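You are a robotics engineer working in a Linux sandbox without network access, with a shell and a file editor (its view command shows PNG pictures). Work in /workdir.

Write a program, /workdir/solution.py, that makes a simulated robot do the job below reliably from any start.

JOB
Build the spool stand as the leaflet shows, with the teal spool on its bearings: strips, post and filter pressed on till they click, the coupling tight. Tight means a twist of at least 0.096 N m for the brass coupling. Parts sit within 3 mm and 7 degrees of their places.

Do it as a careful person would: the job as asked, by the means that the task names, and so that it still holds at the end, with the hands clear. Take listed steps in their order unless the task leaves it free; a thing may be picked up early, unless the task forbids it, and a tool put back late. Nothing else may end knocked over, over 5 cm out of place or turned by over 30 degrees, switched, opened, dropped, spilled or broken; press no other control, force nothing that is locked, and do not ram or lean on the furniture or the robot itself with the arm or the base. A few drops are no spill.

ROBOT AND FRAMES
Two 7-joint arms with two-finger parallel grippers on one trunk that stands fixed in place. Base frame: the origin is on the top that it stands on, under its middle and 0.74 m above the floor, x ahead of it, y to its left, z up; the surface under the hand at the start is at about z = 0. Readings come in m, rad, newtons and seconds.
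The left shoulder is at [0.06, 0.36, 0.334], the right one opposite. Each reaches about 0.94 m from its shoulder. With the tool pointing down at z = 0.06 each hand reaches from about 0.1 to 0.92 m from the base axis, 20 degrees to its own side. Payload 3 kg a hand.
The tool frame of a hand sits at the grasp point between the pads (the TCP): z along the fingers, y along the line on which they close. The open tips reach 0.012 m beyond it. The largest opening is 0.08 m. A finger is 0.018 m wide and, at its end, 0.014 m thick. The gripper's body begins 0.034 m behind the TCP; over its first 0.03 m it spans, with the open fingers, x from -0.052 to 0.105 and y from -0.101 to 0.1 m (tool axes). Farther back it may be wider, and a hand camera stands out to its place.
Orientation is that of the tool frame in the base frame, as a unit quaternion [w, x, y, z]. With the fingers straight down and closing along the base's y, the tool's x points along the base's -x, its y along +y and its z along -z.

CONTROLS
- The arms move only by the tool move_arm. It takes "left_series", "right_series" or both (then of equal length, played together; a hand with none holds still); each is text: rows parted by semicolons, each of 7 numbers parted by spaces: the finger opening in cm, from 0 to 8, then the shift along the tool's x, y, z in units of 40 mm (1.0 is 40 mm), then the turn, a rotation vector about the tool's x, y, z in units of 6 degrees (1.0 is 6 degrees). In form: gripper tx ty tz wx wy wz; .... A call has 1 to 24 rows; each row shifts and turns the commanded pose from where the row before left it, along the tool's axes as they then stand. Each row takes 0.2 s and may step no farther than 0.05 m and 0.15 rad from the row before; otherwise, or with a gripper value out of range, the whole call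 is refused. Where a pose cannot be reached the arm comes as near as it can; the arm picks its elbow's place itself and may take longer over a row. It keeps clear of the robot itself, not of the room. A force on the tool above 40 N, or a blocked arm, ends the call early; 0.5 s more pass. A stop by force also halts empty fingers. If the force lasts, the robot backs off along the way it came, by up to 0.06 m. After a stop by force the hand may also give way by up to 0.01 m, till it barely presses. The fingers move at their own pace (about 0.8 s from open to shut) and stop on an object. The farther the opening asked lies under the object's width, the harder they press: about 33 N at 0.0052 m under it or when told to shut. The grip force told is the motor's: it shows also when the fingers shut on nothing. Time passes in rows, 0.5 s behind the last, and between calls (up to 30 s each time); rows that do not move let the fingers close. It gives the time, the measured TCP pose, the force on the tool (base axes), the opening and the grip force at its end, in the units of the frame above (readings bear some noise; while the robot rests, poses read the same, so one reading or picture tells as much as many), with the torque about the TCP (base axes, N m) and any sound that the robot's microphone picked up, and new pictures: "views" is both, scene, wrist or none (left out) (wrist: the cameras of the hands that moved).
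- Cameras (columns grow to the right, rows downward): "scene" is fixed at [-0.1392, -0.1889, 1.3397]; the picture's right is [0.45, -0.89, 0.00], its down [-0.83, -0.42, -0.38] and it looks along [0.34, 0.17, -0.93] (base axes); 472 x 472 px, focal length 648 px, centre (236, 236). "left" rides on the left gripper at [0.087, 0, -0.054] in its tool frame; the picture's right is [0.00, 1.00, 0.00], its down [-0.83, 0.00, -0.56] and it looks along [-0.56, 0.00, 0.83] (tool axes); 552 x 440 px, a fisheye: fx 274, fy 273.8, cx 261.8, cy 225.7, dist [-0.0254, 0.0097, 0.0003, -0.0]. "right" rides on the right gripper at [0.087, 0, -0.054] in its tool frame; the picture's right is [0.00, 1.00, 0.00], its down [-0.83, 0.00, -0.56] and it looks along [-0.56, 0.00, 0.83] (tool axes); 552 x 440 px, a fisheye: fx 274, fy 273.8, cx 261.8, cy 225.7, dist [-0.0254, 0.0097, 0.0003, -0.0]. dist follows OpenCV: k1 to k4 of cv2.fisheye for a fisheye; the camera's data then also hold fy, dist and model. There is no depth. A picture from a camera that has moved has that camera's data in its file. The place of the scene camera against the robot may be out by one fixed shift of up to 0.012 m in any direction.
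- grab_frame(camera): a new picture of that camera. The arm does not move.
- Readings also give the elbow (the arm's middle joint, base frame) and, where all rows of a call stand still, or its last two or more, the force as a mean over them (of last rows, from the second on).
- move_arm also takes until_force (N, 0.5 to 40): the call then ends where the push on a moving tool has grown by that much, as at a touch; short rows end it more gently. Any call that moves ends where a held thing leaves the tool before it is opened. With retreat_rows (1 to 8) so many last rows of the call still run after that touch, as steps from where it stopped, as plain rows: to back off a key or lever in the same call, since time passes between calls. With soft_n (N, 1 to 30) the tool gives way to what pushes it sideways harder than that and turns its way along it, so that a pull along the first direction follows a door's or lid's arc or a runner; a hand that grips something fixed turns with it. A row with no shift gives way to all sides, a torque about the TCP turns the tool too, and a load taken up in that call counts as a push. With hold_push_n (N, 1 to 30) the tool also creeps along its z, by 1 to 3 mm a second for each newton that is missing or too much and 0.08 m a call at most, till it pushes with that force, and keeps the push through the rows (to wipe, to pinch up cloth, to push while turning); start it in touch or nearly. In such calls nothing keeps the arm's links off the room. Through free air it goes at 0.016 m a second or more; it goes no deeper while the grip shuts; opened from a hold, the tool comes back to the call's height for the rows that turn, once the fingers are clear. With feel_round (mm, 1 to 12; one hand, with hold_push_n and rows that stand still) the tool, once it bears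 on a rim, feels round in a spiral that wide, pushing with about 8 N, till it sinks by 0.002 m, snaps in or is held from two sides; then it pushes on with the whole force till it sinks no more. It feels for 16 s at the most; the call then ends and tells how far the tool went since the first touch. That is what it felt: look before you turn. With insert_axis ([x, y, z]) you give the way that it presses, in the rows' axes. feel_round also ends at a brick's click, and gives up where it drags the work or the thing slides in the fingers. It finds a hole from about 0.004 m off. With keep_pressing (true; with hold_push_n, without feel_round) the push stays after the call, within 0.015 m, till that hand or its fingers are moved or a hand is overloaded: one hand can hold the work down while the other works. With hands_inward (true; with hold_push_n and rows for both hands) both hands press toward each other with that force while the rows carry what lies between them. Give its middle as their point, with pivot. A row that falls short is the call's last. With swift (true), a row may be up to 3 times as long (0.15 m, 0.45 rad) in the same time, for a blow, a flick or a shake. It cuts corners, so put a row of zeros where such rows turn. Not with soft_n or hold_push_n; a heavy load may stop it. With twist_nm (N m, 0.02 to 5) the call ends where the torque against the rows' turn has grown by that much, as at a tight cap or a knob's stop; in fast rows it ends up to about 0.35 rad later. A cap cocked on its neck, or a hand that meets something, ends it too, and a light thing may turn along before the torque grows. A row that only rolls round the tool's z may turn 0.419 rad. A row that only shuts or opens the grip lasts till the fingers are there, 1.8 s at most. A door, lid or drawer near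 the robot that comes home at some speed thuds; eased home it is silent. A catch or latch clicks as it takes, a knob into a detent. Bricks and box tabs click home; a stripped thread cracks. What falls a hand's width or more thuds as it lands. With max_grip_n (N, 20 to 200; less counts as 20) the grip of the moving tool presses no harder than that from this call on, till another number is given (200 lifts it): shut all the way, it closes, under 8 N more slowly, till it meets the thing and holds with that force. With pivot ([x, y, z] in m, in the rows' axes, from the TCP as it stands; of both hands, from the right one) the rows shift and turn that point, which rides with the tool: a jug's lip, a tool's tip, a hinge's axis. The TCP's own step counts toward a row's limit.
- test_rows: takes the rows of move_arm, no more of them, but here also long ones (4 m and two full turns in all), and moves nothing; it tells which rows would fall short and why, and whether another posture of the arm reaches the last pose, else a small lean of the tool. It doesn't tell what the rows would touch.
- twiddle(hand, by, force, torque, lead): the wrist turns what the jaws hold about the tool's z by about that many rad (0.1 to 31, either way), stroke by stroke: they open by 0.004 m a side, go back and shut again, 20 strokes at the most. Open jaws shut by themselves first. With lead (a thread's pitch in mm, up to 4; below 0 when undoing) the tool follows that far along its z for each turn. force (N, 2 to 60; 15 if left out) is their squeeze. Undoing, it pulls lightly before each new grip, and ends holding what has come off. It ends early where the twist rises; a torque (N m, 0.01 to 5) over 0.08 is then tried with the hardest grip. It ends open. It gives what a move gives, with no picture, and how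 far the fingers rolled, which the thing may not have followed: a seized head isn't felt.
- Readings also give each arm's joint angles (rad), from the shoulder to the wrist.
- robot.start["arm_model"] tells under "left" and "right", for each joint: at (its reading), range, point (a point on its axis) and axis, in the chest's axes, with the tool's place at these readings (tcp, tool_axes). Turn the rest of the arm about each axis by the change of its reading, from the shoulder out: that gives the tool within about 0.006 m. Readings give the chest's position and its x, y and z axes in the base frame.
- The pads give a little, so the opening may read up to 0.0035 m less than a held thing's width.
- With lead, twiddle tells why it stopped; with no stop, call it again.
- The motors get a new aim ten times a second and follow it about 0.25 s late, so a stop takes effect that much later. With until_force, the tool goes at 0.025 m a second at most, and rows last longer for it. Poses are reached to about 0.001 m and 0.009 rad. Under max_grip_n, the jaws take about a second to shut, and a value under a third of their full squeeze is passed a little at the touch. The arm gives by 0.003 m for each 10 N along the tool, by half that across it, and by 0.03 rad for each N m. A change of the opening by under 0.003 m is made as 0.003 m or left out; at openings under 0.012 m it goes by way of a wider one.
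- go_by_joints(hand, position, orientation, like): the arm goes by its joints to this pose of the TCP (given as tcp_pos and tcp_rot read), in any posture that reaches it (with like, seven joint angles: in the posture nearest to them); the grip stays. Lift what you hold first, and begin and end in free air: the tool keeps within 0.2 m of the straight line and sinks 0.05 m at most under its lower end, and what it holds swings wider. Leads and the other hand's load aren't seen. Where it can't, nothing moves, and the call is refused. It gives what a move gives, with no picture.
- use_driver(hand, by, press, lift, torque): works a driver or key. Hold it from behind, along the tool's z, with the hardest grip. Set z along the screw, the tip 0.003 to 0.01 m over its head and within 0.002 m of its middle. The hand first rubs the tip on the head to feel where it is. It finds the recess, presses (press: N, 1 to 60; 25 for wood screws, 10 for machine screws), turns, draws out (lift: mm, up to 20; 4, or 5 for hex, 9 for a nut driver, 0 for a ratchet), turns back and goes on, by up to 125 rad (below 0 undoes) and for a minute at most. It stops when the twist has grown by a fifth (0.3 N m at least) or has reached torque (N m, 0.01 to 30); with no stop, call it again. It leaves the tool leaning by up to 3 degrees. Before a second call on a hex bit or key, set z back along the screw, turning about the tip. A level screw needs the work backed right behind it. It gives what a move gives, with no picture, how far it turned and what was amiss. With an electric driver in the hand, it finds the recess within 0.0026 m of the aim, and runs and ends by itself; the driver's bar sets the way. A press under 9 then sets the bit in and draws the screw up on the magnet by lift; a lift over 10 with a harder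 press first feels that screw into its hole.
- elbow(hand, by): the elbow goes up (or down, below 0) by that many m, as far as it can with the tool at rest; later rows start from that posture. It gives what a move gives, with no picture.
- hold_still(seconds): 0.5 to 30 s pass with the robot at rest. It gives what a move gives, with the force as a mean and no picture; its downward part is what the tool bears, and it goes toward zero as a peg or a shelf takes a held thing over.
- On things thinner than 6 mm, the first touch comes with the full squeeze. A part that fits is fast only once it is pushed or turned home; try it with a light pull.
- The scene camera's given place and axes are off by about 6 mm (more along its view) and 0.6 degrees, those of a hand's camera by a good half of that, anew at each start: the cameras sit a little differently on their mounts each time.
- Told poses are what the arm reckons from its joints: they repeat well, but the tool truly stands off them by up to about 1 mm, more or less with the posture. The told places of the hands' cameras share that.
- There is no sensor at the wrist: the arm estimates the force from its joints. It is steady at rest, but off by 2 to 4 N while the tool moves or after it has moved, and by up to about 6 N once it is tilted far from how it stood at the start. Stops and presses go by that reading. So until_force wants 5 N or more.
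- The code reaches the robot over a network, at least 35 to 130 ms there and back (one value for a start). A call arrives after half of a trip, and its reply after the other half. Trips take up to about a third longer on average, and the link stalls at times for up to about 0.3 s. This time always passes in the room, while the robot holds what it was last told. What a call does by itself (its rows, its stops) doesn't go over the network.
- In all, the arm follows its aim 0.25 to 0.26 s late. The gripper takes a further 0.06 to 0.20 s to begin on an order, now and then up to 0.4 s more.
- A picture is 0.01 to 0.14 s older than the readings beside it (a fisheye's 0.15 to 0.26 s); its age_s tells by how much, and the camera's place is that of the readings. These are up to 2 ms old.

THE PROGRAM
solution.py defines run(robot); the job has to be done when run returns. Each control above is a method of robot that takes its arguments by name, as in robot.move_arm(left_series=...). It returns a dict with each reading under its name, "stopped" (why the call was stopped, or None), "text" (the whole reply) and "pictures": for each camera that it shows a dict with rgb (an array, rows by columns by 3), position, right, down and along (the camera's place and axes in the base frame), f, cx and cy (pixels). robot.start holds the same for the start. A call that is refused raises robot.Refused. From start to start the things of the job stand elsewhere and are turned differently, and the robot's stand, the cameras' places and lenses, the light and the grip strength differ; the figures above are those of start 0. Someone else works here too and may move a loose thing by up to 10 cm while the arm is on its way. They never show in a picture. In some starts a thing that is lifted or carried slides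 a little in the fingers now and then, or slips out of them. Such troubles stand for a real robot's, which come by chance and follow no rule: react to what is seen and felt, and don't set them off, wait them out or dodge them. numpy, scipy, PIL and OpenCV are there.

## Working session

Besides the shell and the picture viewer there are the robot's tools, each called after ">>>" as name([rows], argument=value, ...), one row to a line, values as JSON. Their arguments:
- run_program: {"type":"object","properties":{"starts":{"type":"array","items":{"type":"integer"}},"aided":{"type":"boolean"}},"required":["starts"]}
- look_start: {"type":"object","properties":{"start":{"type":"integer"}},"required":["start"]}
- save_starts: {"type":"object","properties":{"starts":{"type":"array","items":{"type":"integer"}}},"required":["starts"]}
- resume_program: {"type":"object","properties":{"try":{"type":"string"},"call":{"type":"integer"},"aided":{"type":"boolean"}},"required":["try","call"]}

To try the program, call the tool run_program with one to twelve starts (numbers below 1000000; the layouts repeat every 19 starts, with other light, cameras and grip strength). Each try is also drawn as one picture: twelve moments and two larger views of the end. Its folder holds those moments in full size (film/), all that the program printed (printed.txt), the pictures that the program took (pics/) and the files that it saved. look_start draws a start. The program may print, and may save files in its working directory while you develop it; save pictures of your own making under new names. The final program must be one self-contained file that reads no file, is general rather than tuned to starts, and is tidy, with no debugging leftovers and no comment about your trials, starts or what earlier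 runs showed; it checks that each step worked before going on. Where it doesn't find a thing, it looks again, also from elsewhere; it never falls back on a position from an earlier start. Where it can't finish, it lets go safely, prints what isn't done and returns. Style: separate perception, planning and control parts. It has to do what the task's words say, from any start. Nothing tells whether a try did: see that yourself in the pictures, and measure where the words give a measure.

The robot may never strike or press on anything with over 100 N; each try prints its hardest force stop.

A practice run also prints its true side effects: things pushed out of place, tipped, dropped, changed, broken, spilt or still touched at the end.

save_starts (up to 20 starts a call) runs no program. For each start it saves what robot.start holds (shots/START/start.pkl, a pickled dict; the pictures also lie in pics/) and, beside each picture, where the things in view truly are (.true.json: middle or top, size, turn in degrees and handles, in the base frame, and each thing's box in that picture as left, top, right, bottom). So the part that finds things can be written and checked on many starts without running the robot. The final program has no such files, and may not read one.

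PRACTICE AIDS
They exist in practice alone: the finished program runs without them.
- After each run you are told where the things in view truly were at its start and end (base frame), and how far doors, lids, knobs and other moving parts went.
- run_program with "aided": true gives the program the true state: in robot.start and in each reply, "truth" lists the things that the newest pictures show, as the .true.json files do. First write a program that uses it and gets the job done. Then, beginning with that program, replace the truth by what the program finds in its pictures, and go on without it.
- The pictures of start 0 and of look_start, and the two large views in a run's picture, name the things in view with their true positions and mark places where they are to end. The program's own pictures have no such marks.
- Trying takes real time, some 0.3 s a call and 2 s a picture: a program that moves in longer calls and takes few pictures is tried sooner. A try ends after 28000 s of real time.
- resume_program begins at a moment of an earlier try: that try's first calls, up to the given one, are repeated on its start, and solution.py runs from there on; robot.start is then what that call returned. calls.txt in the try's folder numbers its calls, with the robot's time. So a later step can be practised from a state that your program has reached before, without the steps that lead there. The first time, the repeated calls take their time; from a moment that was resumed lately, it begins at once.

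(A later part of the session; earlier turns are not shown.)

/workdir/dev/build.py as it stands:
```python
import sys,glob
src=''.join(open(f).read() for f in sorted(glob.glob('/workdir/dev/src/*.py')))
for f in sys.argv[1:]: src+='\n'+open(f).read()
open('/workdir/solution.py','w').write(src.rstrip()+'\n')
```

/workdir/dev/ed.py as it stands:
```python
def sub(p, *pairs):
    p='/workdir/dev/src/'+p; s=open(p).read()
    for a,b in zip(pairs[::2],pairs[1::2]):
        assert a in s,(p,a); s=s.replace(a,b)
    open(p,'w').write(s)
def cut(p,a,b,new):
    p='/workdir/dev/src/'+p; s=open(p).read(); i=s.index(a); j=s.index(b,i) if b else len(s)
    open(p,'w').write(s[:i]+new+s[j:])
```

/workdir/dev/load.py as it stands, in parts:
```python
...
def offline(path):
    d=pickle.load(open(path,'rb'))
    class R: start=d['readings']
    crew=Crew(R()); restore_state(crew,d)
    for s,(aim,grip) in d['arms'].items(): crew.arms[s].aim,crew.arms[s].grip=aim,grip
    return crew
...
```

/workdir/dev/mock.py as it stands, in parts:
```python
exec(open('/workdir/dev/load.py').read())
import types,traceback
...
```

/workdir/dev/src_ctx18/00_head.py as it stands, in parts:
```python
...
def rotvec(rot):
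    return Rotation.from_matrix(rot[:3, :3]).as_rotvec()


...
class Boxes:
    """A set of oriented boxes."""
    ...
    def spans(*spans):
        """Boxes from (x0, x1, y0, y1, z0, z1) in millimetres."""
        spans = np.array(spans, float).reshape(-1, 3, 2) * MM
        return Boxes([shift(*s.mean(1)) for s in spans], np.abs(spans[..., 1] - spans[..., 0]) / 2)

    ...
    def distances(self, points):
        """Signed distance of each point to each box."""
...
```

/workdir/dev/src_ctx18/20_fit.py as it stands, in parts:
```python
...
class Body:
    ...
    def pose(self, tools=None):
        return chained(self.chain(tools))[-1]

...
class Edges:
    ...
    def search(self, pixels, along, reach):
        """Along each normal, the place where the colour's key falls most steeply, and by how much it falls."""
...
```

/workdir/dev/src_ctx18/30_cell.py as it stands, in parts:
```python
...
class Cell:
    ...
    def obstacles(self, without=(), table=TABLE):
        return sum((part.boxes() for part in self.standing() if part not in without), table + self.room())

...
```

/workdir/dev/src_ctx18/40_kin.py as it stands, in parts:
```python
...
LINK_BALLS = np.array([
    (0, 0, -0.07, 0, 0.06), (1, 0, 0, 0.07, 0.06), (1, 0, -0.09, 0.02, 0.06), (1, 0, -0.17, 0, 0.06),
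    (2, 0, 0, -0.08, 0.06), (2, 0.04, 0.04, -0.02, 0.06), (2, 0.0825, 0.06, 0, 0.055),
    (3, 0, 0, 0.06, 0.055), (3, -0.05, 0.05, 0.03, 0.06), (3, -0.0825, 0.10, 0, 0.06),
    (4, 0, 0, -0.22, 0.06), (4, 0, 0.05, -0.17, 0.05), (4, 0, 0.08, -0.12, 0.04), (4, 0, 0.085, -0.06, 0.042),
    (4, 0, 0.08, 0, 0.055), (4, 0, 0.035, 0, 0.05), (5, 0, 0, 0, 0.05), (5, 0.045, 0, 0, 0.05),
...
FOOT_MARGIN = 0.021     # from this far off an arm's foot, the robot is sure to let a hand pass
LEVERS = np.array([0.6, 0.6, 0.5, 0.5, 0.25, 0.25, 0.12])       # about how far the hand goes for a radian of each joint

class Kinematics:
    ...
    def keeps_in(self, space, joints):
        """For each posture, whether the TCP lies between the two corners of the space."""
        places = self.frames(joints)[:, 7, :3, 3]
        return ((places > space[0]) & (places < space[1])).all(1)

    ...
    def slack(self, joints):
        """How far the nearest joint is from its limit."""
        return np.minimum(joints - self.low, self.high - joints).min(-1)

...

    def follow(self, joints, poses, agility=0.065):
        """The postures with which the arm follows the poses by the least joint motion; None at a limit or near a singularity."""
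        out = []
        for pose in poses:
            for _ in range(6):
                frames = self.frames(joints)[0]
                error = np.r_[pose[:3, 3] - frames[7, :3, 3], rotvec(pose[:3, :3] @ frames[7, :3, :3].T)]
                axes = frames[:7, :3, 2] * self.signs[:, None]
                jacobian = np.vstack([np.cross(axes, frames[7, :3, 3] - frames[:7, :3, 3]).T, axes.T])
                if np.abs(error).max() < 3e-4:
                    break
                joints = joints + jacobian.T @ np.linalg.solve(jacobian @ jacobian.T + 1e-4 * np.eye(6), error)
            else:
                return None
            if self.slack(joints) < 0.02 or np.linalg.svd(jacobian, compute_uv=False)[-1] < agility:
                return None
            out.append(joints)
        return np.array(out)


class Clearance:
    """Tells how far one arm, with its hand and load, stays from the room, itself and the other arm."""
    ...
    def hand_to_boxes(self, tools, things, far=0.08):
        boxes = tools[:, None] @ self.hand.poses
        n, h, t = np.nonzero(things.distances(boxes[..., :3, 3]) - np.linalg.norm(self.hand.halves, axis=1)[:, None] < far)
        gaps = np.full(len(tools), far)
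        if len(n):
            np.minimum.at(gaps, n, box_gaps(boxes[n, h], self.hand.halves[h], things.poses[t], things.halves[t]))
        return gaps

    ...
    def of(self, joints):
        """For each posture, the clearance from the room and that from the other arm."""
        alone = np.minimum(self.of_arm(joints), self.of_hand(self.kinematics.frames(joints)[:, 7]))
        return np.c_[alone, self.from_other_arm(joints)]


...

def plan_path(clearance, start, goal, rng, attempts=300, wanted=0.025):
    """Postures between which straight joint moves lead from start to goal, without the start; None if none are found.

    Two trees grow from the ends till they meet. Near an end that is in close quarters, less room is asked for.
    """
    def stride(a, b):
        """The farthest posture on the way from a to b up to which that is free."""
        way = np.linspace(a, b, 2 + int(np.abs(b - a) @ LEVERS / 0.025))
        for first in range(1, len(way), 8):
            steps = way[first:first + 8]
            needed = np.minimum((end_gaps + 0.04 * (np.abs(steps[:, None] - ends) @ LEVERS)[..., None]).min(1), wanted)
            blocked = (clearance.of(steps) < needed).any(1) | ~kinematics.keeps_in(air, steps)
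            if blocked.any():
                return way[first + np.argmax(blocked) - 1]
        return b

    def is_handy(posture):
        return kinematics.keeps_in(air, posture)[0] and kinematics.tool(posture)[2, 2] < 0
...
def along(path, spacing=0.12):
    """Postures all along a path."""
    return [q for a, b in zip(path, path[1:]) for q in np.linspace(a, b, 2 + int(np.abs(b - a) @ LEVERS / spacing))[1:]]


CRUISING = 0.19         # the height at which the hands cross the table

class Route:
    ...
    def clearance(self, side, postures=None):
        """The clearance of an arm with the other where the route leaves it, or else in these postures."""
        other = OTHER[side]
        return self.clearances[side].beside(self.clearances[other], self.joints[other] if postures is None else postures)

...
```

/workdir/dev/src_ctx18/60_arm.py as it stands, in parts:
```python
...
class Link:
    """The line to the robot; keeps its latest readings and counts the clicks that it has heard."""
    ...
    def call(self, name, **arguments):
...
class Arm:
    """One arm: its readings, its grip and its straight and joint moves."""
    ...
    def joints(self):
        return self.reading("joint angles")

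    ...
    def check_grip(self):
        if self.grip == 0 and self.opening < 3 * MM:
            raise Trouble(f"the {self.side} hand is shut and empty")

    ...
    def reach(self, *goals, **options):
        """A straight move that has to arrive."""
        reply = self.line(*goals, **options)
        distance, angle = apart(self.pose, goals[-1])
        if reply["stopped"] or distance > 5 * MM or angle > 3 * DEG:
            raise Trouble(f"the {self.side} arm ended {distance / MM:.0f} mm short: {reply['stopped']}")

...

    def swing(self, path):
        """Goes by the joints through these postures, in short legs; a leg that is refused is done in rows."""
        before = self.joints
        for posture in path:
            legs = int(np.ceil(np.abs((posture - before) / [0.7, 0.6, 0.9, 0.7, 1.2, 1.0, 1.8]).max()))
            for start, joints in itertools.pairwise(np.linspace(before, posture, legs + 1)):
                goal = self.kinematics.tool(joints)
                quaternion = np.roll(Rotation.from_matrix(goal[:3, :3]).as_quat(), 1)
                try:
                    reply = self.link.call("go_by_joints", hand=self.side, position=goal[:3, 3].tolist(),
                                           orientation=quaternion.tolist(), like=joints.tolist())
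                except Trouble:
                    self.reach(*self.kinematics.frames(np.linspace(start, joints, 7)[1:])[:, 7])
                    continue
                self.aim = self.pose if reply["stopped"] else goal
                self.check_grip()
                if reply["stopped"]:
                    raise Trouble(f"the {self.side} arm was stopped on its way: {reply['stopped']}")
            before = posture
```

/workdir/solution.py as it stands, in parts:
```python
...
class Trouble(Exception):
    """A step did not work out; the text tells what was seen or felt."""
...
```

```bash
cd /workdir; export OMP_NUM_THREADS=1 OPENBLAS_NUM_THREADS=1; cat > /tmp/cases.py <<'EOF'
exec(open('dev/load.py').read())
import re
crew=offline('runs/082_start47/ck_1578.pkl')
def ag(k,q):
    frames=k.frames(q)[0]; axes=frames[:7,:3,2]*k.signs[:,None]
    J=np.vstack([np.cross(axes, frames[7, :3, 3] - frames[:7, :3, 3]).T, axes.T])
    return np.linalg.svd(J,compute_uv=False)[-1]
cases=[]
for f in sorted(glob.glob('runs/0[678]*/log.txt')):
    last=-9
    for l in open(f):
        if 'REFUSED go_by' not in l: continue
        n=int(l[1:l.index(']')])
        side=re.search(r"'hand': '(\w+)'",l)[1]
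        arrs=[np.array([float(x) for x in a.split(',')]) for a in re.findall(r'array\(\[(.*?)\]\)',l)]
        if len(arrs)<5: continue
        like,ql,qr=arrs[2:5]
        if n>last+1:
            k=crew.kinematics[side]; q=ql if side=='left' else qr
            way=np.linspace(q,like,9); fr=k.frames(way)
            cl=Clearance(k,0.04,Boxes.spans((5000,5001,0,1,0,1)))
            balls=k.balls(fr)
            z=fr[:,7,2,3]
            print(f[5:-8],n,side[0],'ag',np.round([ag(k,way[0]),min(ag(k,w) for w in way),ag(k,like)],3),'slack %.2f'%k.slack(like),'feet %.0f'%(1000*cl.hand_to_boxes(fr[:,7],k.feet).min()),'armfoot %.0f'%(1000*(k.foot.distances(balls[:,12:]).min(-1)-LINK_BALLS[12:,4]).min()),'z',np.round([z[0],z.min(),z[-1]],3), 'dq',np.round(like-q,1))
            cases.append((f,n,side,q,like,ql,qr))
        last=n
pickle.dump(cases,open('dev/refused.pkl','wb'))
EOF
python3 /tmp/cases.py
```

```text
060_start12 357 r ag [0.132 0.131 0.151] slack 0.27 feet 80 armfoot 147 z [0.258 0.258 0.27 ] dq [ 0.3 -0.1 -0.3  0.   0.8 -0.1  1.8]
062_start12 979 r ag [0.144 0.144 0.19 ] slack 0.27 feet 80 armfoot 179 z [0.418 0.418 0.539] dq [ 0.1 -0.5 -0.3 -0.1  0.1  0.5 -0.5]
067_start7 142 r ag [0.164 0.161 0.167] slack 0.54 feet 7 armfoot 263 z [0.136 0.088 0.088] dq [ 0.   0.3  0.2 -0.2 -0.5 -0.   1.6]
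067_start7 166 r ag [0.158 0.155 0.168] slack 0.49 feet 6 armfoot 261 z [0.125 0.088 0.088] dq [-0.1  0.4  0.3 -0.2 -0.7  0.   0. ]
067_start7 194 r ag [0.167 0.167 0.168] slack 0.49 feet 6 armfoot 253 z [0.075 0.075 0.087] dq [-0.   0.   0.1 -0.  -0.   0.  -0. ]
071_start17 265 l ag [0.097 0.036 0.156] slack 0.61 feet 33 armfoot 111 z [0.085 0.076 0.141] dq [-0.2 -0.  -0.3 -0.3 -1.   0.9 -0.9]
071_start17 1047 l ag [0.04  0.003 0.003] slack 0.12 feet 80 armfoot 139 z [0.239 0.239 0.239] dq [-0.2 -0.2  0.6  0.2 -0.6  0.1 -0.6]
074_start24 620 l ag [0.126 0.035 0.035] slack 0.12 feet 80 armfoot 73 z [0.269 0.059 0.059] dq [-0.1  0.5  0.4  0.1  0.5 -0.4 -0.8]
075_start30 616 r ag [0.118 0.037 0.102] slack 0.61 feet 80 armfoot 171 z [0.092 0.079 0.097] dq [-0.1 -0.  -0.1 -0.1 -0.6  0.8  0.7]
075_start30 1020 l ag [0.091 0.015 0.015] slack 0.45 feet 80 armfoot 152 z [0.163 0.162 0.162] dq [ 0.3  0.1 -0.1 -0.1 -0.8 -0.3  0.8]
078_start36 433 l ag [0.083 0.014 0.101] slack 0.12 feet 43 armfoot 99 z [0.08  0.08  0.112] dq [-0.4 -0.   0.3  0.1 -1.1 -0.7  1.2]
078_start38 709 l ag [0.044 0.044 0.07 ] slack 0.16 feet 41 armfoot 65 z [0.086 0.084 0.084] dq [ 0.  -0.2  0.  -0.   0.   0.2  0.2]
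078_start41 135 r ag [0.105 0.083 0.087] slack 0.36 feet 80 armfoot 336 z [0.232 0.195 0.195] dq [ 0.   0.1 -0.  -0.2 -0.7 -0.2 -1.5]
078_start47 171 l ag [0.063 0.063 0.084] slack 0.14 feet 36 armfoot 56 z [0.136 0.135 0.136] dq [ 0.1  0.  -0.1  0.   0.2 -0.2 -0.2]
078_start47 1822 r ag [0.073 0.004 0.004] slack 0.12 feet 80 armfoot 44 z [0.209 0.201 0.29 ] dq [-0.5  0.5  0.3  0.4 -0.9 -0.2 -0.7]
080_start55 345 r ag [0.097 0.089 0.089] slack 0.82 feet 80 armfoot 476 z [0.217 0.189 0.19 ] dq [ 0.  -0.1 -0.1 -0.  -0.9  0.5 -0.8]
080_start55 416 l ag [0.098 0.02  0.02 ] slack 0.40 feet 80 armfoot 121 z [0.088 0.088 0.093] dq [-0.  -0.   0.1  0.1 -0.6 -0.4  0.7]
080_start74 544 l ag [0.198 0.128 0.128] slack 0.06 feet 74 armfoot 33 z [0.219 0.08  0.08 ] dq [-0.3  0.1 -0.3  0.5 -0.4 -0.2  0.1]
080_start74 634 l ag [0.104 0.029 0.061] slack 0.48 feet 80 armfoot 146 z [0.068 0.064 0.101] dq [-0.1 -0.2  0.3  0.1  1.   0.5  0.1]
080_start74 900 l ag [0.088 0.036 0.067] slack 0.19 feet 31 armfoot 70 z [0.056 0.056 0.092] dq [-0.3  0.   0.3  0.1 -1.  -0.6  1.1]
081_start28 362 l ag [0.07  0.007 0.007] slack 0.27 feet 80 armfoot 96 z [0.127 0.091 0.091] dq [ 0.2  0.2 -0.2 -0.  -0.9 -0.3  0.6]
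081_start28 368 l ag [0.063 0.012 0.145] slack 0.35 feet 80 armfoot 145 z [0.288 0.206 0.206] dq [-0.3  0.   0.2  0.2  1.   0.9  0.2]
081_start28 565 r ag [0.067 0.067 0.143] slack 0.79 feet 80 armfoot 251 z [0.255 0.242 0.242] dq [ 0.1 -0.  -0.   0.   0.9  0.3  1.5]
081_start28 616 l ag [0.072 0.018 0.11 ] slack 0.09 feet 44 armfoot 90 z [0.101 0.073 0.083] dq [ 0.3  0.3 -0.5 -0.1 -0.8 -0.7  1.1]
081_start28 691 l ag [0.03  0.008 0.093] slack 0.08 feet 44 armfoot 90 z [0.111 0.076 0.083] dq [ 0.5  0.2 -0.6 -0.  -1.1 -0.5  0.7]
081_start28 695 l ag [0.081 0.009 0.04 ] slack 0.23 feet 43 armfoot 79 z [0.085 0.077 0.112] dq [-0.6 -0.3  0.4  0.   1.   0.6 -0.1]
081_start28 845 l ag [0.036 0.012 0.109] slack 0.10 feet 44 armfoot 90 z [0.093 0.076 0.083] dq [ 0.2  0.2 -0.3 -0.1 -1.1 -0.5  0.9]
081_start28 849 l ag [0.08  0.001 0.011] slack 0.28 feet 43 armfoot 90 z [0.084 0.075 0.101] dq [-0.6 -0.2  0.4 -0.   1.   0.4  0.8]
081_start28 986 l ag [0.04  0.014 0.103] slack 0.10 feet 61 armfoot 95 z [0.084 0.075 0.084] dq [ 0.2  0.2 -0.2 -0.1 -0.9 -0.5  0.7]
081_start28 991 l ag [0.107 0.006 0.035] slack 0.22 feet 40 armfoot 87 z [0.084 0.082 0.133] dq [-0.1 -0.3  0.2  0.1  1.   0.5  0.2]
081_start28 1049 l ag [0.025 0.009 0.114] slack 0.07 feet 44 armfoot 90 z [0.109 0.079 0.083] dq [ 0.2  0.2 -0.2 -0.  -1.  -0.4  0.7]
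081_start28 1053 l ag [0.078 0.009 0.046] slack 0.21 feet 41 armfoot 88 z [0.084 0.074 0.11 ] dq [-0.2 -0.4  0.4  0.1  0.9  0.6  0. ]
081_start28 1220 l ag [0.036 0.014 0.109] slack 0.10 feet 44 armfoot 90 z [0.087 0.073 0.083] dq [ 0.2  0.2 -0.1 -0.  -1.1 -0.5  0.9]
081_start36 463 l ag [0.119 0.021 0.106] slack 0.13 feet 46 armfoot 115 z [0.105 0.092 0.111] dq [-0.2  0.   0.2  0.1 -0.9 -0.9  1.1]
081_start93 366 l ag [0.137 0.009 0.033] slack 0.30 feet 27 armfoot 99 z [0.088 0.087 0.117] dq [ 0.2 -0.2  0.   0.1  0.9  0.5 -1. ]
081_start93 370 l ag [0.054 0.024 0.074] slack 0.66 feet 80 armfoot 234 z [0.178 0.178 0.27 ] dq [-0.3 -0.2  0.2 -0.   0.7  0.3 -0.3]
081_start93 426 l ag [0.122 0.024 0.095] slack 0.33 feet 36 armfoot 107 z [0.106 0.08  0.09 ] dq [-0.1 -0.1  0.1 -0.  -0.6  0.8 -0.9]
081_start93 531 l ag [0.073 0.018 0.113] slack 0.10 feet 61 armfoot 108 z [0.084 0.084 0.099] dq [ 0.3  0.1 -0.2 -0.  -1.  -0.7  0.9]
081_start93 936 l ag [0.094 0.014 0.091] slack 0.36 feet 25 armfoot 80 z [0.098 0.061 0.061] dq [ 0.3 -0.  -0.2 -0.1  1.1  0.7 -0.3]
081_start93 996 l ag [0.077 0.022 0.112] slack 0.16 feet 28 armfoot 98 z [0.118 0.085 0.099] dq [-0.5  0.1  0.4  0.3 -0.9 -0.6  0. ]
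081_start93 1354 l ag [0.045 0.019 0.09 ] slack 0.07 feet 42 armfoot 92 z [0.134 0.073 0.08 ] dq [ 0.4  0.1 -0.1  0.2 -0.9 -0.5  0.6]
081_start93 1523 l ag [0.118 0.079 0.093] slack 0.21 feet 50 armfoot 76 z [0.187 0.187 0.28 ] dq [-0.2  0.1 -0.3 -0.1  1.   0.6  0.7]
082_start17 506 l ag [0.04  0.012 0.09 ] slack 0.11 feet 61 armfoot 120 z [0.132 0.127 0.132] dq [-0.2  0.   0.1  0.1 -0.6 -0.5  0.7]
```

```bash
cd /workdir; export OMP_NUM_THREADS=1 OPENBLAS_NUM_THREADS=1; grep -n "plan_path\|def plan_looks" dev/src/*.py; grep -n "def plan_looks" -A22 dev/src/50_plans.py; cat dev/ed.py
cat > /tmp/e.py <<'EOF'
exec(open('dev/ed.py').read())
sub('40_kin.py','''    def follow(self, joints, poses, agility=0.065):
''','''    def jacobians(self, frames):
        axes = frames[:, :7, :3, 2] * self.signs[:, None]
        return np.concatenate([np.cross(axes, frames[:, 7:, :3, 3] - frames[:, :7, :3, 3]), axes], 2).transpose(0, 2, 1)

    def agility(self, joints):
        """For each posture, how far it is from a singularity."""
        return np.linalg.svd(self.jacobians(self.frames(joints)), compute_uv=False)[:, -1]

    def follow(self, joints, poses):
''')
sub('40_kin.py','''                frames = self.frames(joints)[0]
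                error = np.r_[pose[:3, 3] - frames[7, :3, 3], rotvec(pose[:3, :3] @ frames[7, :3, :3].T)]
                axes = frames[:7, :3, 2] * self.signs[:, None]
                jacobian = np.vstack([np.cross(axes, frames[7, :3, 3] - frames[:7, :3, 3]).T, axes.T])
''','''                frames = self.frames(joints)
                tool, jacobian = frames[0, 7], self.jacobians(frames)[0]
                error = np.r_[pose[:3, 3] - tool[:3, 3], rotvec(pose[:3, :3] @ tool[:3, :3].T)]
''')
sub('40_kin.py','''np.linalg.svd(jacobian, compute_uv=False)[-1] < agility:''','''np.linalg.svd(jacobian, compute_uv=False)[-1] < AGILE:''')
sub('40_kin.py','''LEVERS = np.array(''','''AGILE = 0.065           # nearer to a singularity than this, the arm may refuse joint moves, and swing its elbow out in rows
LEVERS = np.array(''')
sub('40_kin.py','''def plan_path(clearance, start, goal, rng, attempts=300, wanted=0.025):
''','''def search_path(clearance, start, goal, rng, attempts, wanted, agility):
''')
sub('40_kin.py','''            blocked = (clearance.of(steps) < needed).any(1) | ~kinematics.keeps_in(air, steps)
''','''            blocked = (clearance.of(steps) < needed).any(1) | ~kinematics.keeps_in(air, steps) | (kinematics.agility(steps) < agility)
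''')
sub('40_kin.py','''CRUISING = 0.19 ''','''def plan_path(clearance, start, goal, rng, attempts=300, wanted=0.025):
    """A path as it is found; but where that passes near a singularity, one that goes round it, if there is such."""
    task, kinematics = (clearance, start, goal, rng, attempts, wanted), clearance.kinematics
    path, least = search_path(*task, 0), 0.85 * min(AGILE, *kinematics.agility([start, goal]))
    if path and kinematics.agility(along([start, *path], 0.025)).min() < least:
        return search_path(*task, least) or path
    return path


CRUISING = 0.19 ''')
EOF
python3 /tmp/e.py; grep -n "agility" dev/src/*.py
```

```text
dev/src/40_kin.py:308:def plan_path(clearance, start, goal, rng, attempts=300, wanted=0.025):
dev/src/40_kin.py:410:            path = plan_path(clearance, joints, posture, self.rng, 120)
dev/src/40_kin.py:427:            path = plan_path(self.clearances[side], route.joints[side], goal, self.rng)
dev/src/40_kin.py:449:            path = plan_path(clearance, route.joints[side], before, self.rng, wanted=wanted)
dev/src/50_plans.py:152:def plan_looks(clearance, tools, penalty, near):
152:def plan_looks(clearance, tools, penalty, near):
153-    """Postures for those of the tool poses that can be reached, the easiest and least penalised first."""
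154-    tools = np.array(list(tools))
155-    options = []
156-    for tool in tools[clearance.of_hand(tools) > 10 * MM]:
157-        postures = clearance.kinematics.postures(tool, 0.15)[:40:4]
158-        if len(postures):
159-            costs = penalty(tool) + clearance.kinematics.strain(postures) + 0.3 * np.linalg.norm(postures - near, axis=1)
160-            options.append((costs.min(), postures[np.argsort(costs)]))
161-    for _, postures in sorted(options, key=lambda option: option[0]):
162-        yield from postures[(clearance.of(postures) > (0.01, 0.025)).all(1)][:1]
163-
164-
165-def plan_watch(cell, route, fitting, seat):
166-    """The route on to where one hand is about to fit a part while the other sees the seat from another side."""
167-    def penalty(view):
168-        eye = (view @ LENS)[:3, 3]
169-        return 3 * abs(unit(eye - target) @ own) + 12 * np.linalg.norm(eye - target) + 5 * blinds.hide(eye, points).mean()
170-
171-    line, shape, other = fitting.line, KINDS[seat.name].shape, OTHER[fitting.side]
172-    target, points = apply(seat.at(), shape.middle), apply(seat.at(), shape.points[::max(1, len(shape.points) // 12)])
173-    tool = line.clearance.kinematics.tool(line.last)
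174-    own = unit((tool @ LENS)[:3, 3] - target)
def sub(p, *pairs):
    p='/workdir/dev/src/'+p; s=open(p).read()
    for a,b in zip(pairs[::2],pairs[1::2]):
        assert a in s,(p,a); s=s.replace(a,b)
    open(p,'w').write(s)
def cut(p,a,b,new):
    p='/workdir/dev/src/'+p; s=open(p).read(); i=s.index(a); j=s.index(b,i) if b else len(s)
    open(p,'w').write(s[:i]+new+s[j:])
dev/src/40_kin.py:125:    def agility(self, joints):
dev/src/40_kin.py:316:def search_path(clearance, start, goal, rng, attempts, wanted, agility):
dev/src/40_kin.py:327:            blocked = (clearance.of(steps) < needed).any(1) | ~kinematics.keeps_in(air, steps) | (kinematics.agility(steps) < agility)
dev/src/40_kin.py:384:    path, least = search_path(*task, 0), 0.85 * min(AGILE, *kinematics.agility([start, goal]))
dev/src/40_kin.py:385:    if path and kinematics.agility(along([start, *path], 0.025)).min() < least:
```

```bash
cd /workdir; export OMP_NUM_THREADS=1 OPENBLAS_NUM_THREADS=1; cat > /tmp/t.py <<'EOF'
exec(open('dev/load.py').read())
import os
cases=pickle.load(open('dev/refused.pkl','rb'))
for f,n,side,q,like,ql,qr in cases:
    d=os.path.dirname(f)
    cks=sorted((int(c[-8:-4]),c) for c in glob.glob(d+'/ck_[0-9]*.pkl') if c[-8:-4].isdigit())
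    cks=[c for m,c in cks if m<=n]
    if not cks: continue
    try: crew=offline(cks[-1])
    except Exception as e: print(f,n,'noload'); continue
    k=crew.kinematics[side]
    if k.agility(np.linspace(q,like,9)).min()>0.05: continue
    a,b=q,like
    for _ in range(6):
        if k.agility(a)[0]<0.065: a=a-0.15*(like-q)
        if k.agility(b)[0]<0.065: b=b+0.15*(like-q)
    a,b=np.clip([a,b],k.low+0.07,k.high-0.07)
    cl=Clearance(k,0.03,crew.cell.obstacles())
    t=time.time(); p=plan_path(cl,a,b,crew.rng); t=time.time()-t
    print(f[5:-8],n,side[0],'ends',k.agility([a,b]),cl.of([a,b])[:,0],'path',p and (len(p),round(k.agility(along([a,*p],0.025)).min(),3), round(np.linalg.norm(np.diff([a,*p],axis=0)*LEVERS,axis=1).sum(),2)),'%.1fs'%t,flush=True)
EOF
python3 /tmp/t.py
```

```text
071_start17 265 l ends [0.097 0.156] [0.018 0.04 ] path (2, np.float64(0.06), np.float64(0.63)) 0.4s
071_start17 1047 l ends [0.074 0.073] [ 0.04  -0.004] path (3, np.float64(0.06), np.float64(1.86)) 0.4s
074_start24 620 l ends [0.126 0.074] [ 0.04  -0.067] path (2, np.float64(0.056), np.float64(1.26)) 0.5s
075_start30 616 r ends [0.118 0.102] [0.025 0.04 ] path (3, np.float64(0.056), np.float64(0.51)) 0.3s
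075_start30 1020 l ends [0.091 0.076] [0.04 0.04] path (4, np.float64(0.056), np.float64(1.28)) 1.5s
078_start36 433 l ends [0.083 0.101] [0.04  0.024] path (2, np.float64(0.061), np.float64(0.75)) 1.3s
078_start38 709 l ends [0.008 0.07 ] [0.014 0.02 ] path (3, np.float64(0.009), np.float64(0.39)) 0.2s
078_start47 1822 r ends [0.073 0.106] [0.04  0.031] path (3, np.float64(0.056), np.float64(1.5)) 0.8s
080_start55 416 l ends [0.098 0.066] [0.032 0.04 ] path (3, np.float64(0.055), np.float64(0.94)) 1.5s
080_start74 634 l ends [0.104 0.08 ] [0.04 0.04] path (2, np.float64(0.067), np.float64(0.53)) 0.5s
080_start74 900 l ends [0.088 0.067] [0.04  0.014] path (3, np.float64(0.059), np.float64(0.53)) 0.4s
081_start28 362 l ends [0.07  0.076] [0.04  0.029] path (1, np.float64(0.007), np.float64(0.52)) 1.2s
081_start28 368 l ends [0.078 0.145] [0.04 0.04] path (2, np.float64(0.057), np.float64(1.31)) 0.6s
081_start28 616 l ends [0.072 0.11 ] [0.04  0.018] path (1, np.float64(0.017), np.float64(0.45)) 1.1s
081_start28 691 l ends [0.072 0.093] [0.04  0.017] path (1, np.float64(0.007), np.float64(0.88)) 1.5s
081_start28 695 l ends [0.079 0.078] [ 0.016 -0.025] path (2, np.float64(0.006), np.float64(0.7)) 1.2s
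081_start28 845 l ends [0.074 0.109] [0.04 0.02] path (1, np.float64(0.01), np.float64(0.59)) 1.2s
081_start28 849 l ends [0.079 0.069] [ 0.016 -0.051] path (1, np.float64(0.002), np.float64(0.8)) 0.8s
081_start28 986 l ends [0.068 0.103] [0.04  0.028] path (3, np.float64(0.067), np.float64(1.19)) 0.6s
081_start28 991 l ends [0.107 0.075] [0.019 0.04 ] path (1, np.float64(0.004), np.float64(0.55)) 1.2s
081_start28 1049 l ends [0.077 0.114] [0.04 0.02] path (1, np.float64(0.009), np.float64(0.56)) 1.1s
081_start28 1053 l ends [0.077 0.082] [0.015 0.04 ] path (3, np.float64(0.056), np.float64(1.14)) 1.1s
081_start28 1220 l ends [0.067 0.109] [0.04 0.02] path (1, np.float64(0.013), np.float64(0.46)) 1.1s
081_start36 463 l ends [0.119 0.106] [0.04  0.027] path (3, np.float64(0.079), np.float64(1.75)) 0.5s
081_start93 366 l ends [0.134 0.074] [0.014 0.04 ] path (1, np.float64(0.009), np.float64(0.5)) 1.6s
081_start93 370 l ends [0.071 0.074] [0.04 0.04] path (2, np.float64(0.061), np.float64(0.5)) 0.3s
081_start93 426 l ends [0.122 0.095] [0.015 0.04 ] path (2, np.float64(0.062), np.float64(0.99)) 1.1s
081_start93 531 l ends [0.073 0.113] [0.04 0.04] path (3, np.float64(0.056), np.float64(0.84)) 0.3s
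081_start93 936 l ends [0.094 0.091] [0.007 0.04 ] path (2, np.float64(0.057), np.float64(0.85)) 0.9s
081_start93 996 l ends [0.077 0.112] [0.04  0.009] path (3, np.float64(0.057), np.float64(1.08)) 0.8s
081_start93 1354 l ends [0.066 0.09 ] [0.008 0.027] path (2, np.float64(0.018), np.float64(0.62)) 1.2s
082_start17 506 l ends [0.073 0.09 ] [0.04 0.04] path (3, np.float64(0.062), np.float64(0.62)) 0.3s
```

```bash
cd /workdir; export OMP_NUM_THREADS=1 OPENBLAS_NUM_THREADS=1; cat > dev/x_sing.py <<'EOF'
def run(robot):
    d = pickle.load(open('/workdir/runs/082_start47/ck_1578.pkl', 'rb'))
    s = dict(d['readings']); s.update(robot.start)
    class R:
        start = s
        def __getattr__(self, k): return getattr(robot, k)
    link = Link(R()); arm = Arm(link, 'left'); k = arm.kinematics; arm.grip = 0
    def J(joints):
        goal = k.tool(joints)
        quaternion = np.roll(Rotation.from_matrix(goal[:3, :3]).as_quat(), 1)
        try:
            link.call("go_by_joints", hand='left', position=goal[:3, 3].tolist(), orientation=quaternion.tolist(), like=joints.tolist())
        except Trouble as t:
            print('  refused', joints, k.agility(joints), goal[:3, 3]); return False
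        arm.aim = goal
        print('  ok', joints, k.agility(joints), 'miss', np.abs(arm.joints - joints).max().round(2), goal[:3, 3]); return True
    q0 = arm.joints
    for dq in ([-0.2, 0.3, 0.1, -0.1, -1.5, -0.45, 1.2], [0.0, 0.3, 0.0, -0.15, -1.6, -0.4, 1.0], [-0.4, 0.35, 0.3, -0.1, -1.4, -0.5, 1.3]):
        q1 = q0 + dq
        print('leg', k.agility(np.linspace(q0, q1, 9)))
        for n in (1, 2, 4, 12):
            print(' n', n)
            oks = [J(q) for q in np.linspace(q0, q1, n + 1)[1:]]
            print(' back'); J(q0)
            if np.abs(arm.joints - q0).max() > 0.05:
                for q in np.linspace(arm.joints, q0, 7)[1:]: J(q)
EOF
python3 dev/build.py dev/harness.py dev/x_sing.py
```

```text
(no output)
```

>>> resume_program(try="087_start123", call=182)

```text
start 123: the program ran to its end; ended at 426 s after 123 calls; force stops 0; side effects: rs cheek is still touched; picture: runs/090_start123/film.png
truly, at the start (base frame, m): white stand base middle [0.181, 0.113, 0.007], turned -46.0 degrees; blue side frame middle [0.47, 0.411, 0.012], turned -97.0 degrees; blue side frame middle [0.388, 0.027, 0.012], turned 112.0 degrees; ball bearing middle [0.211, -0.115, 0.015], turned -91.0 degrees; ball bearing middle [0.253, -0.116, 0.015], turned -91.0 degrees; ball bearing middle [0.295, -0.117, 0.015], turned -91.0 degrees; ball bearing middle [0.337, -0.117, 0.015], turned -91.0 degrees; teal filament spool middle [0.346, -0.195, 0.084], turned 9.0 degrees; yellow cover strip middle [0.362, 0.18, 0.005], turned -109.0 degrees; yellow cover strip middle [0.437, 0.242, 0.005], turned -88.0 degrees; blue guide post middle [0.279, 0.317, 0.01], turned -92.0 degrees; brass coupling middle [0.173, 0.366, 0.009], turned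 52.0 degrees; pink dust filter middle [0.294, 0.252, 0.011], turned -22.0 degrees; leaflet middle [0.573, 0.075, 0.133], turned -91.0 degrees; grey spool chock middle [0.346, -0.195, 0.011], turned -81.0 degrees
truly, at the end (base frame, m): white stand base middle [0.301, 0.119, 0.007], turned -61.0 degrees; blue side frame middle [0.47, 0.411, 0.012], turned -97.0 degrees; blue side frame middle [0.388, 0.027, 0.012], turned 112.0 degrees; ball bearing middle [0.211, -0.115, 0.015], turned -91.0 degrees; ball bearing middle [0.253, -0.116, 0.015], turned -91.0 degrees; ball bearing middle [0.295, -0.117, 0.015], turned -91.0 degrees; ball bearing middle [0.337, -0.117, 0.015], turned -91.0 degrees; teal filament spool middle [0.346, -0.195, 0.084], turned 9.0 degrees; yellow cover strip middle [0.456, 0.308, 0.173], turned -116.0 degrees; yellow cover strip middle [0.437, 0.242, 0.005], turned -88.0 degrees; blue guide post middle [0.279, 0.317, 0.01], turned -92.0 degrees; brass coupling middle [0.172, 0.291, 0.009], turned 22.0 degrees; pink dust filter middle [0.294, 0.252, 0.011], turned -22.0 degrees; leaflet middle [0.573, 0.075, 0.133], turned -91.0 degrees; grey spool chock middle [0.346, -0.195, 0.011], turned -81.0 degrees; blue radio module middle [0.375, -0.345, 0.007], turned -90.0 degrees
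.355 -0.194] [0.044] miss 0.08 [0.323 0.262 0.107]
 back
  refused [ 0.487 -0.25  -0.51   2.902 -0.698  0.145 -1.494] [0.108] [0.452 0.308 0.183]
  ok [ 0.218  0.04  -0.325  2.822 -1.851 -0.276 -0.423] [0.021] miss 0.08 [0.364 0.259 0.12 ]
  ok [ 0.272 -0.018 -0.362  2.838 -1.621 -0.192 -0.637] [0.004] miss 0.13 [0.399 0.263 0.135]
  ok [ 0.326 -0.076 -0.399  2.854 -1.39  -0.107 -0.851] [0.012] miss 0.04 [0.426 0.273 0.151]
  ok [ 0.379 -0.134 -0.436  2.87  -1.159 -0.023 -1.066] [0.032] miss 0.03 [0.444 0.285 0.165]
  ok [ 0.433 -0.192 -0.473  2.886 -0.929  0.061 -1.28 ] [0.062] miss 0.03 [0.453 0.298 0.176]
  ok [ 0.487 -0.25  -0.51   2.902 -0.698  0.145 -1.494] [0.108] miss 0.01 [0.452 0.308 0.183]
 n 12
  ok [ 0.454 -0.221 -0.485  2.894 -0.815  0.103 -1.386] [0.083] miss 0.03 [0.453 0.304 0.18 ]
  ok [ 0.42  -0.192 -0.46   2.885 -0.931  0.062 -1.277] [0.062] miss 0.06 [0.453 0.299 0.176]
  ok [ 0.387 -0.163 -0.435  2.877 -1.048  0.02  -1.169] [0.045] miss 0.04 [0.45  0.293 0.171]
  ok [ 0.354 -0.133 -0.41   2.869 -1.165 -0.022 -1.061] [0.032] miss 0.06 [0.444 0.286 0.165]
  ok [ 0.32  -0.104 -0.385  2.86  -1.281 -0.063 -0.952] [0.021] miss 0.06 [0.437 0.28  0.158]
  ok [ 0.287 -0.075 -0.36   2.852 -1.398 -0.105 -0.844] [0.013] miss 0.07 [0.427 0.273 0.15 ]
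  ok [ 0.254 -0.046 -0.335  2.844 -1.515 -0.147 -0.736] [0.005] miss 0.12 [0.414 0.268 0.142]
  ok [ 0.22  -0.017 -0.31   2.835 -1.631 -0.188 -0.627] [0.003] miss 0.05 [0.399 0.264 0.134]
  ok [ 0.187  0.012 -0.285  2.827 -1.748 -0.23  -0.519] [0.011] miss 0.1 [0.382 0.261 0.126]
  ok [ 0.154  0.042 -0.26   2.819 -1.865 -0.272 -0.411] [0.02] miss 0.04 [0.364 0.259 0.119]
  ok [ 0.12   0.071 -0.235  2.81  -1.981 -0.313 -0.302] [0.031] miss 0.06 [0.344 0.26  0.113]
  ok [ 0.087  0.1   -0.21   2.802 -2.098 -0.355 -0.194] [0.044] miss 0.1 [0.323 0.262 0.107]
 back
  refused [ 0.487 -0.25  -0.51   2.902 -0.698  0.145 -1.494] [0.108] [0.452 0.308 0.183]
  ok [ 0.233  0.04  -0.343  2.827 -1.837 -0.276 -0.44 ] [0.021] miss 0.08 [0.364 0.259 0.119]
  ok [ 0.284 -0.018 -0.376  2.842 -1.609 -0.192 -0.651] [0.004] miss 0.13 [0.399 0.264 0.134]
  ok [ 0.335 -0.076 -0.409  2.857 -1.381 -0.107 -0.861] [0.012] miss 0.04 [0.426 0.273 0.15 ]
  ok [ 0.385 -0.134 -0.443  2.872 -1.154 -0.023 -1.072] [0.033] miss 0.04 [0.444 0.286 0.164]
  ok [ 0.436 -0.192 -0.477  2.887 -0.926  0.061 -1.283] [0.063] miss 0.02 [0.452 0.298 0.175]
  ok [ 0.487 -0.25  -0.51   2.902 -0.698  0.145 -1.494] [0.108] miss 0.01 [0.452 0.308 0.183]
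```

```bash
cd /workdir; cp dev/final_v2.py solution.py; awk '{print $1, $2=="" ? "" : ""}' runs/090_start123/printed.txt | tr -d '\n' | sed 's/ n /\nn /g; s/leg/\nleg/g' | cut -c1-200; echo; grep -v "^  ok" runs/090_start123/printed.txt | cut -c1-130; grep -o "miss [0-9.]*" runs/090_start123/printed.txt | sort | uniq -c | tail -5
```

```text
leg
n refused back ok
n ok ok back refused ok ok ok ok ok ok
n ok ok ok ok back refused ok ok ok ok ok ok
n ok ok ok ok ok ok ok ok ok ok ok ok back refused ok ok ok ok ok ok 
leg
n refused back ok
n ok ok back refused ok ok ok ok ok ok
n ok ok ok ok back refused ok ok ok ok ok ok
n ok ok ok ok ok ok ok ok ok ok ok ok back refused ok ok ok ok ok ok 
leg
n refused back ok
n ok refused back refused ok ok ok ok ok ok
n ok ok ok ok back refused ok ok ok ok ok ok
n ok ok ok ok ok ok ok ok ok ok ok ok back refused ok ok ok ok ok ok 

leg [0.108 0.074 0.049 0.031 0.017 0.006 0.006 0.018 0.034]
 n 1
  refused [ 0.287  0.05  -0.41   2.802 -2.198 -0.305 -0.294] [0.034] [0.327 0.278 0.111]
 back
 n 2
 back
  refused [ 0.487 -0.25  -0.51   2.902 -0.698  0.145 -1.494] [0.108] [0.452 0.308 0.183]
 n 4
 back
  refused [ 0.487 -0.25  -0.51   2.902 -0.698  0.145 -1.494] [0.108] [0.452 0.308 0.183]
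 n 12
 back
  refused [ 0.487 -0.25  -0.51   2.902 -0.698  0.145 -1.494] [0.108] [0.452 0.308 0.183]
leg [0.108 0.075 0.052 0.035 0.022 0.011 0.001 0.012 0.026]
 n 1
  refused [ 0.487  0.05  -0.51   2.752 -2.298 -0.255 -0.494] [0.026] [0.341 0.269 0.112]
 back
 n 2
 back
  refused [ 0.487 -0.25  -0.51   2.902 -0.698  0.145 -1.494] [0.108] [0.452 0.308 0.183]
 n 4
 back
  refused [ 0.487 -0.25  -0.51   2.902 -0.698  0.145 -1.494] [0.108] [0.452 0.308 0.183]
 n 12
 back
  refused [ 0.487 -0.25  -0.51   2.902 -0.698  0.145 -1.494] [0.108] [0.452 0.308 0.183]
leg [0.108 0.072 0.045 0.026 0.013 0.001 0.011 0.026 0.044]
 n 1
  refused [ 0.087  0.1   -0.21   2.802 -2.098 -0.355 -0.194] [0.044] [0.323 0.262 0.107]
 back
 n 2
  refused [ 0.087  0.1   -0.21   2.802 -2.098 -0.355 -0.194] [0.044] [0.323 0.262 0.107]
 back
  refused [ 0.487 -0.25  -0.51   2.902 -0.698  0.145 -1.494] [0.108] [0.452 0.308 0.183]
 n 4
 back
  refused [ 0.487 -0.25  -0.51   2.902 -0.698  0.145 -1.494] [0.108] [0.452 0.308 0.183]
 n 12
 back
  refused [ 0.487 -0.25  -0.51   2.902 -0.698  0.145 -1.494] [0.108] [0.452 0.308 0.183]
      1 miss 0.11
      4 miss 0.12
      6 miss 0.13
      1 miss 0.14
      2 miss 0.16
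```

```bash
cd /workdir; export OMP_NUM_THREADS=1 OPENBLAS_NUM_THREADS=1; cp dev/src_ctx18/40_kin.py dev/src/40_kin.py; diff -r dev/src dev/src_ctx18 && echo same
cat > /tmp/e.py <<'EOF'
exec(open('dev/ed.py').read())
cut('60_arm.py','    def swing(self, path):',None,'''    def take_posture(self, joints):
        """Goes by the joints to this posture; tells whether the robot has found a way there."""
        goal = self.kinematics.tool(joints)
        quaternion = np.roll(Rotation.from_matrix(goal[:3, :3]).as_quat(), 1)
        try:
            reply = self.link.call("go_by_joints", hand=self.side, position=goal[:3, 3].tolist(),
                                   orientation=quaternion.tolist(), like=joints.tolist())
        except Trouble:
            return False
        self.aim = self.pose if reply["stopped"] else goal
        self.check_grip()
        if reply["stopped"]:
            raise Trouble(f"the {self.side} arm was stopped on its way: {reply['stopped']}")
        return True

    def swing(self, path):
        """Goes by the joints through these postures, in short legs.

        A leg that is refused is cut up further. Rows come last, as in them the arm picks its elbow's place itself.
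        """
        for before, posture in itertools.pairwise([self.joints, *path]):
            legs = int(np.ceil(np.abs((posture - before) / [0.7, 0.6, 0.9, 0.7, 1.2, 1.0, 1.8]).max()))
            for start, end in itertools.pairwise(np.linspace(before, posture, legs + 1)):
                for joints in () if self.take_posture(end) else np.linspace(start, end, 7)[1:]:
                    if not self.take_posture(joints):
                        self.reach(self.kinematics.tool(joints))


''')
EOF
python3 /tmp/e.py; tail -c 300 dev/src_ctx18/60_arm.py | cat -A | tail -5; python3 dev/build.py; python3 dev/unused.py; diff solution.py dev/final_v2.py
```

```text
same
                if reply["stopped"]:$
                    raise Trouble(f"the {self.side} arm was stopped on its way: {reply['stopped']}")$
            before = posture$
$
$
once []
attr never read set()
undefined {'itertools', 'np', 're', 'Rotation', 'ConvexHull', 'cv2', 'copy', 'contextlib', 'functools', 'trouble', 'refusal', 'ndimage'}
long [] 160156
2240,2254d2239
<     def take_posture(self, joints):
<         """Goes by the joints to this posture; tells whether the robot has found a way there."""
<         goal = self.kinematics.tool(joints)
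<         quaternion = np.roll(Rotation.from_matrix(goal[:3, :3]).as_quat(), 1)
<         try:
<             reply = self.link.call("go_by_joints", hand=self.side, position=goal[:3, 3].tolist(),
<                                    orientation=quaternion.tolist(), like=joints.tolist())
<         except Trouble:
<             return False
<         self.aim = self.pose if reply["stopped"] else goal
<         self.check_grip()
<         if reply["stopped"]:
<             raise Trouble(f"the {self.side} arm was stopped on its way: {reply['stopped']}")
<         return True
< 
2256,2260c2241,2243
<         """Goes by the joints through these postures, in short legs.
< 
<         A leg that is refused is cut up further. Rows come last, as in them the arm picks its elbow's place itself.
<         """
<         for before, posture in itertools.pairwise([self.joints, *path]):
---
>         """Goes by the joints through these postures, in short legs; a leg that is refused is done in rows."""
>         before = self.joints
>         for posture in path:
2262,2265c2245,2258
<             for start, end in itertools.pairwise(np.linspace(before, posture, legs + 1)):
<                 for joints in () if self.take_posture(end) else np.linspace(start, end, 7)[1:]:
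<                     if not self.take_posture(joints):
<                         self.reach(self.kinematics.tool(joints))
---
>             for start, joints in itertools.pairwise(np.linspace(before, posture, legs + 1)):
>                 goal = self.kinematics.tool(joints)
>                 quaternion = np.roll(Rotation.from_matrix(goal[:3, :3]).as_quat(), 1)
>                 try:
>                     reply = self.link.call("go_by_joints", hand=self.side, position=goal[:3, 3].tolist(),
>                                            orientation=quaternion.tolist(), like=joints.tolist())
>                 except Trouble:
>                     self.reach(*self.kinematics.frames(np.linspace(start, joints, 7)[1:])[:, 7])
>                     continue
>                 self.aim = self.pose if reply["stopped"] else goal
>                 self.check_grip()
>                 if reply["stopped"]:
>                     raise Trouble(f"the {self.side} arm was stopped on its way: {reply['stopped']}")
>             before = posture
```

```bash
cd /workdir; export OMP_NUM_THREADS=1 OPENBLAS_NUM_THREADS=1
cat > /tmp/e.py <<'EOF'
exec(open('dev/ed.py').read())
sub('60_arm.py','''                for joints in () if self.take_posture(end) else np.linspace(start, end, 7)[1:]:
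''','''                if self.take_posture(end):
                    continue
                for joints in np.linspace(start, end, 7)[1:]:
''')
EOF
python3 /tmp/e.py; python3 dev/build.py; cp solution.py dev/final_v3.py; md5sum solution.py; python3 dev/build.py dev/harness.py
```

```text
5e3b2a770000aa510ef11dbab63c00ab  solution.py
```

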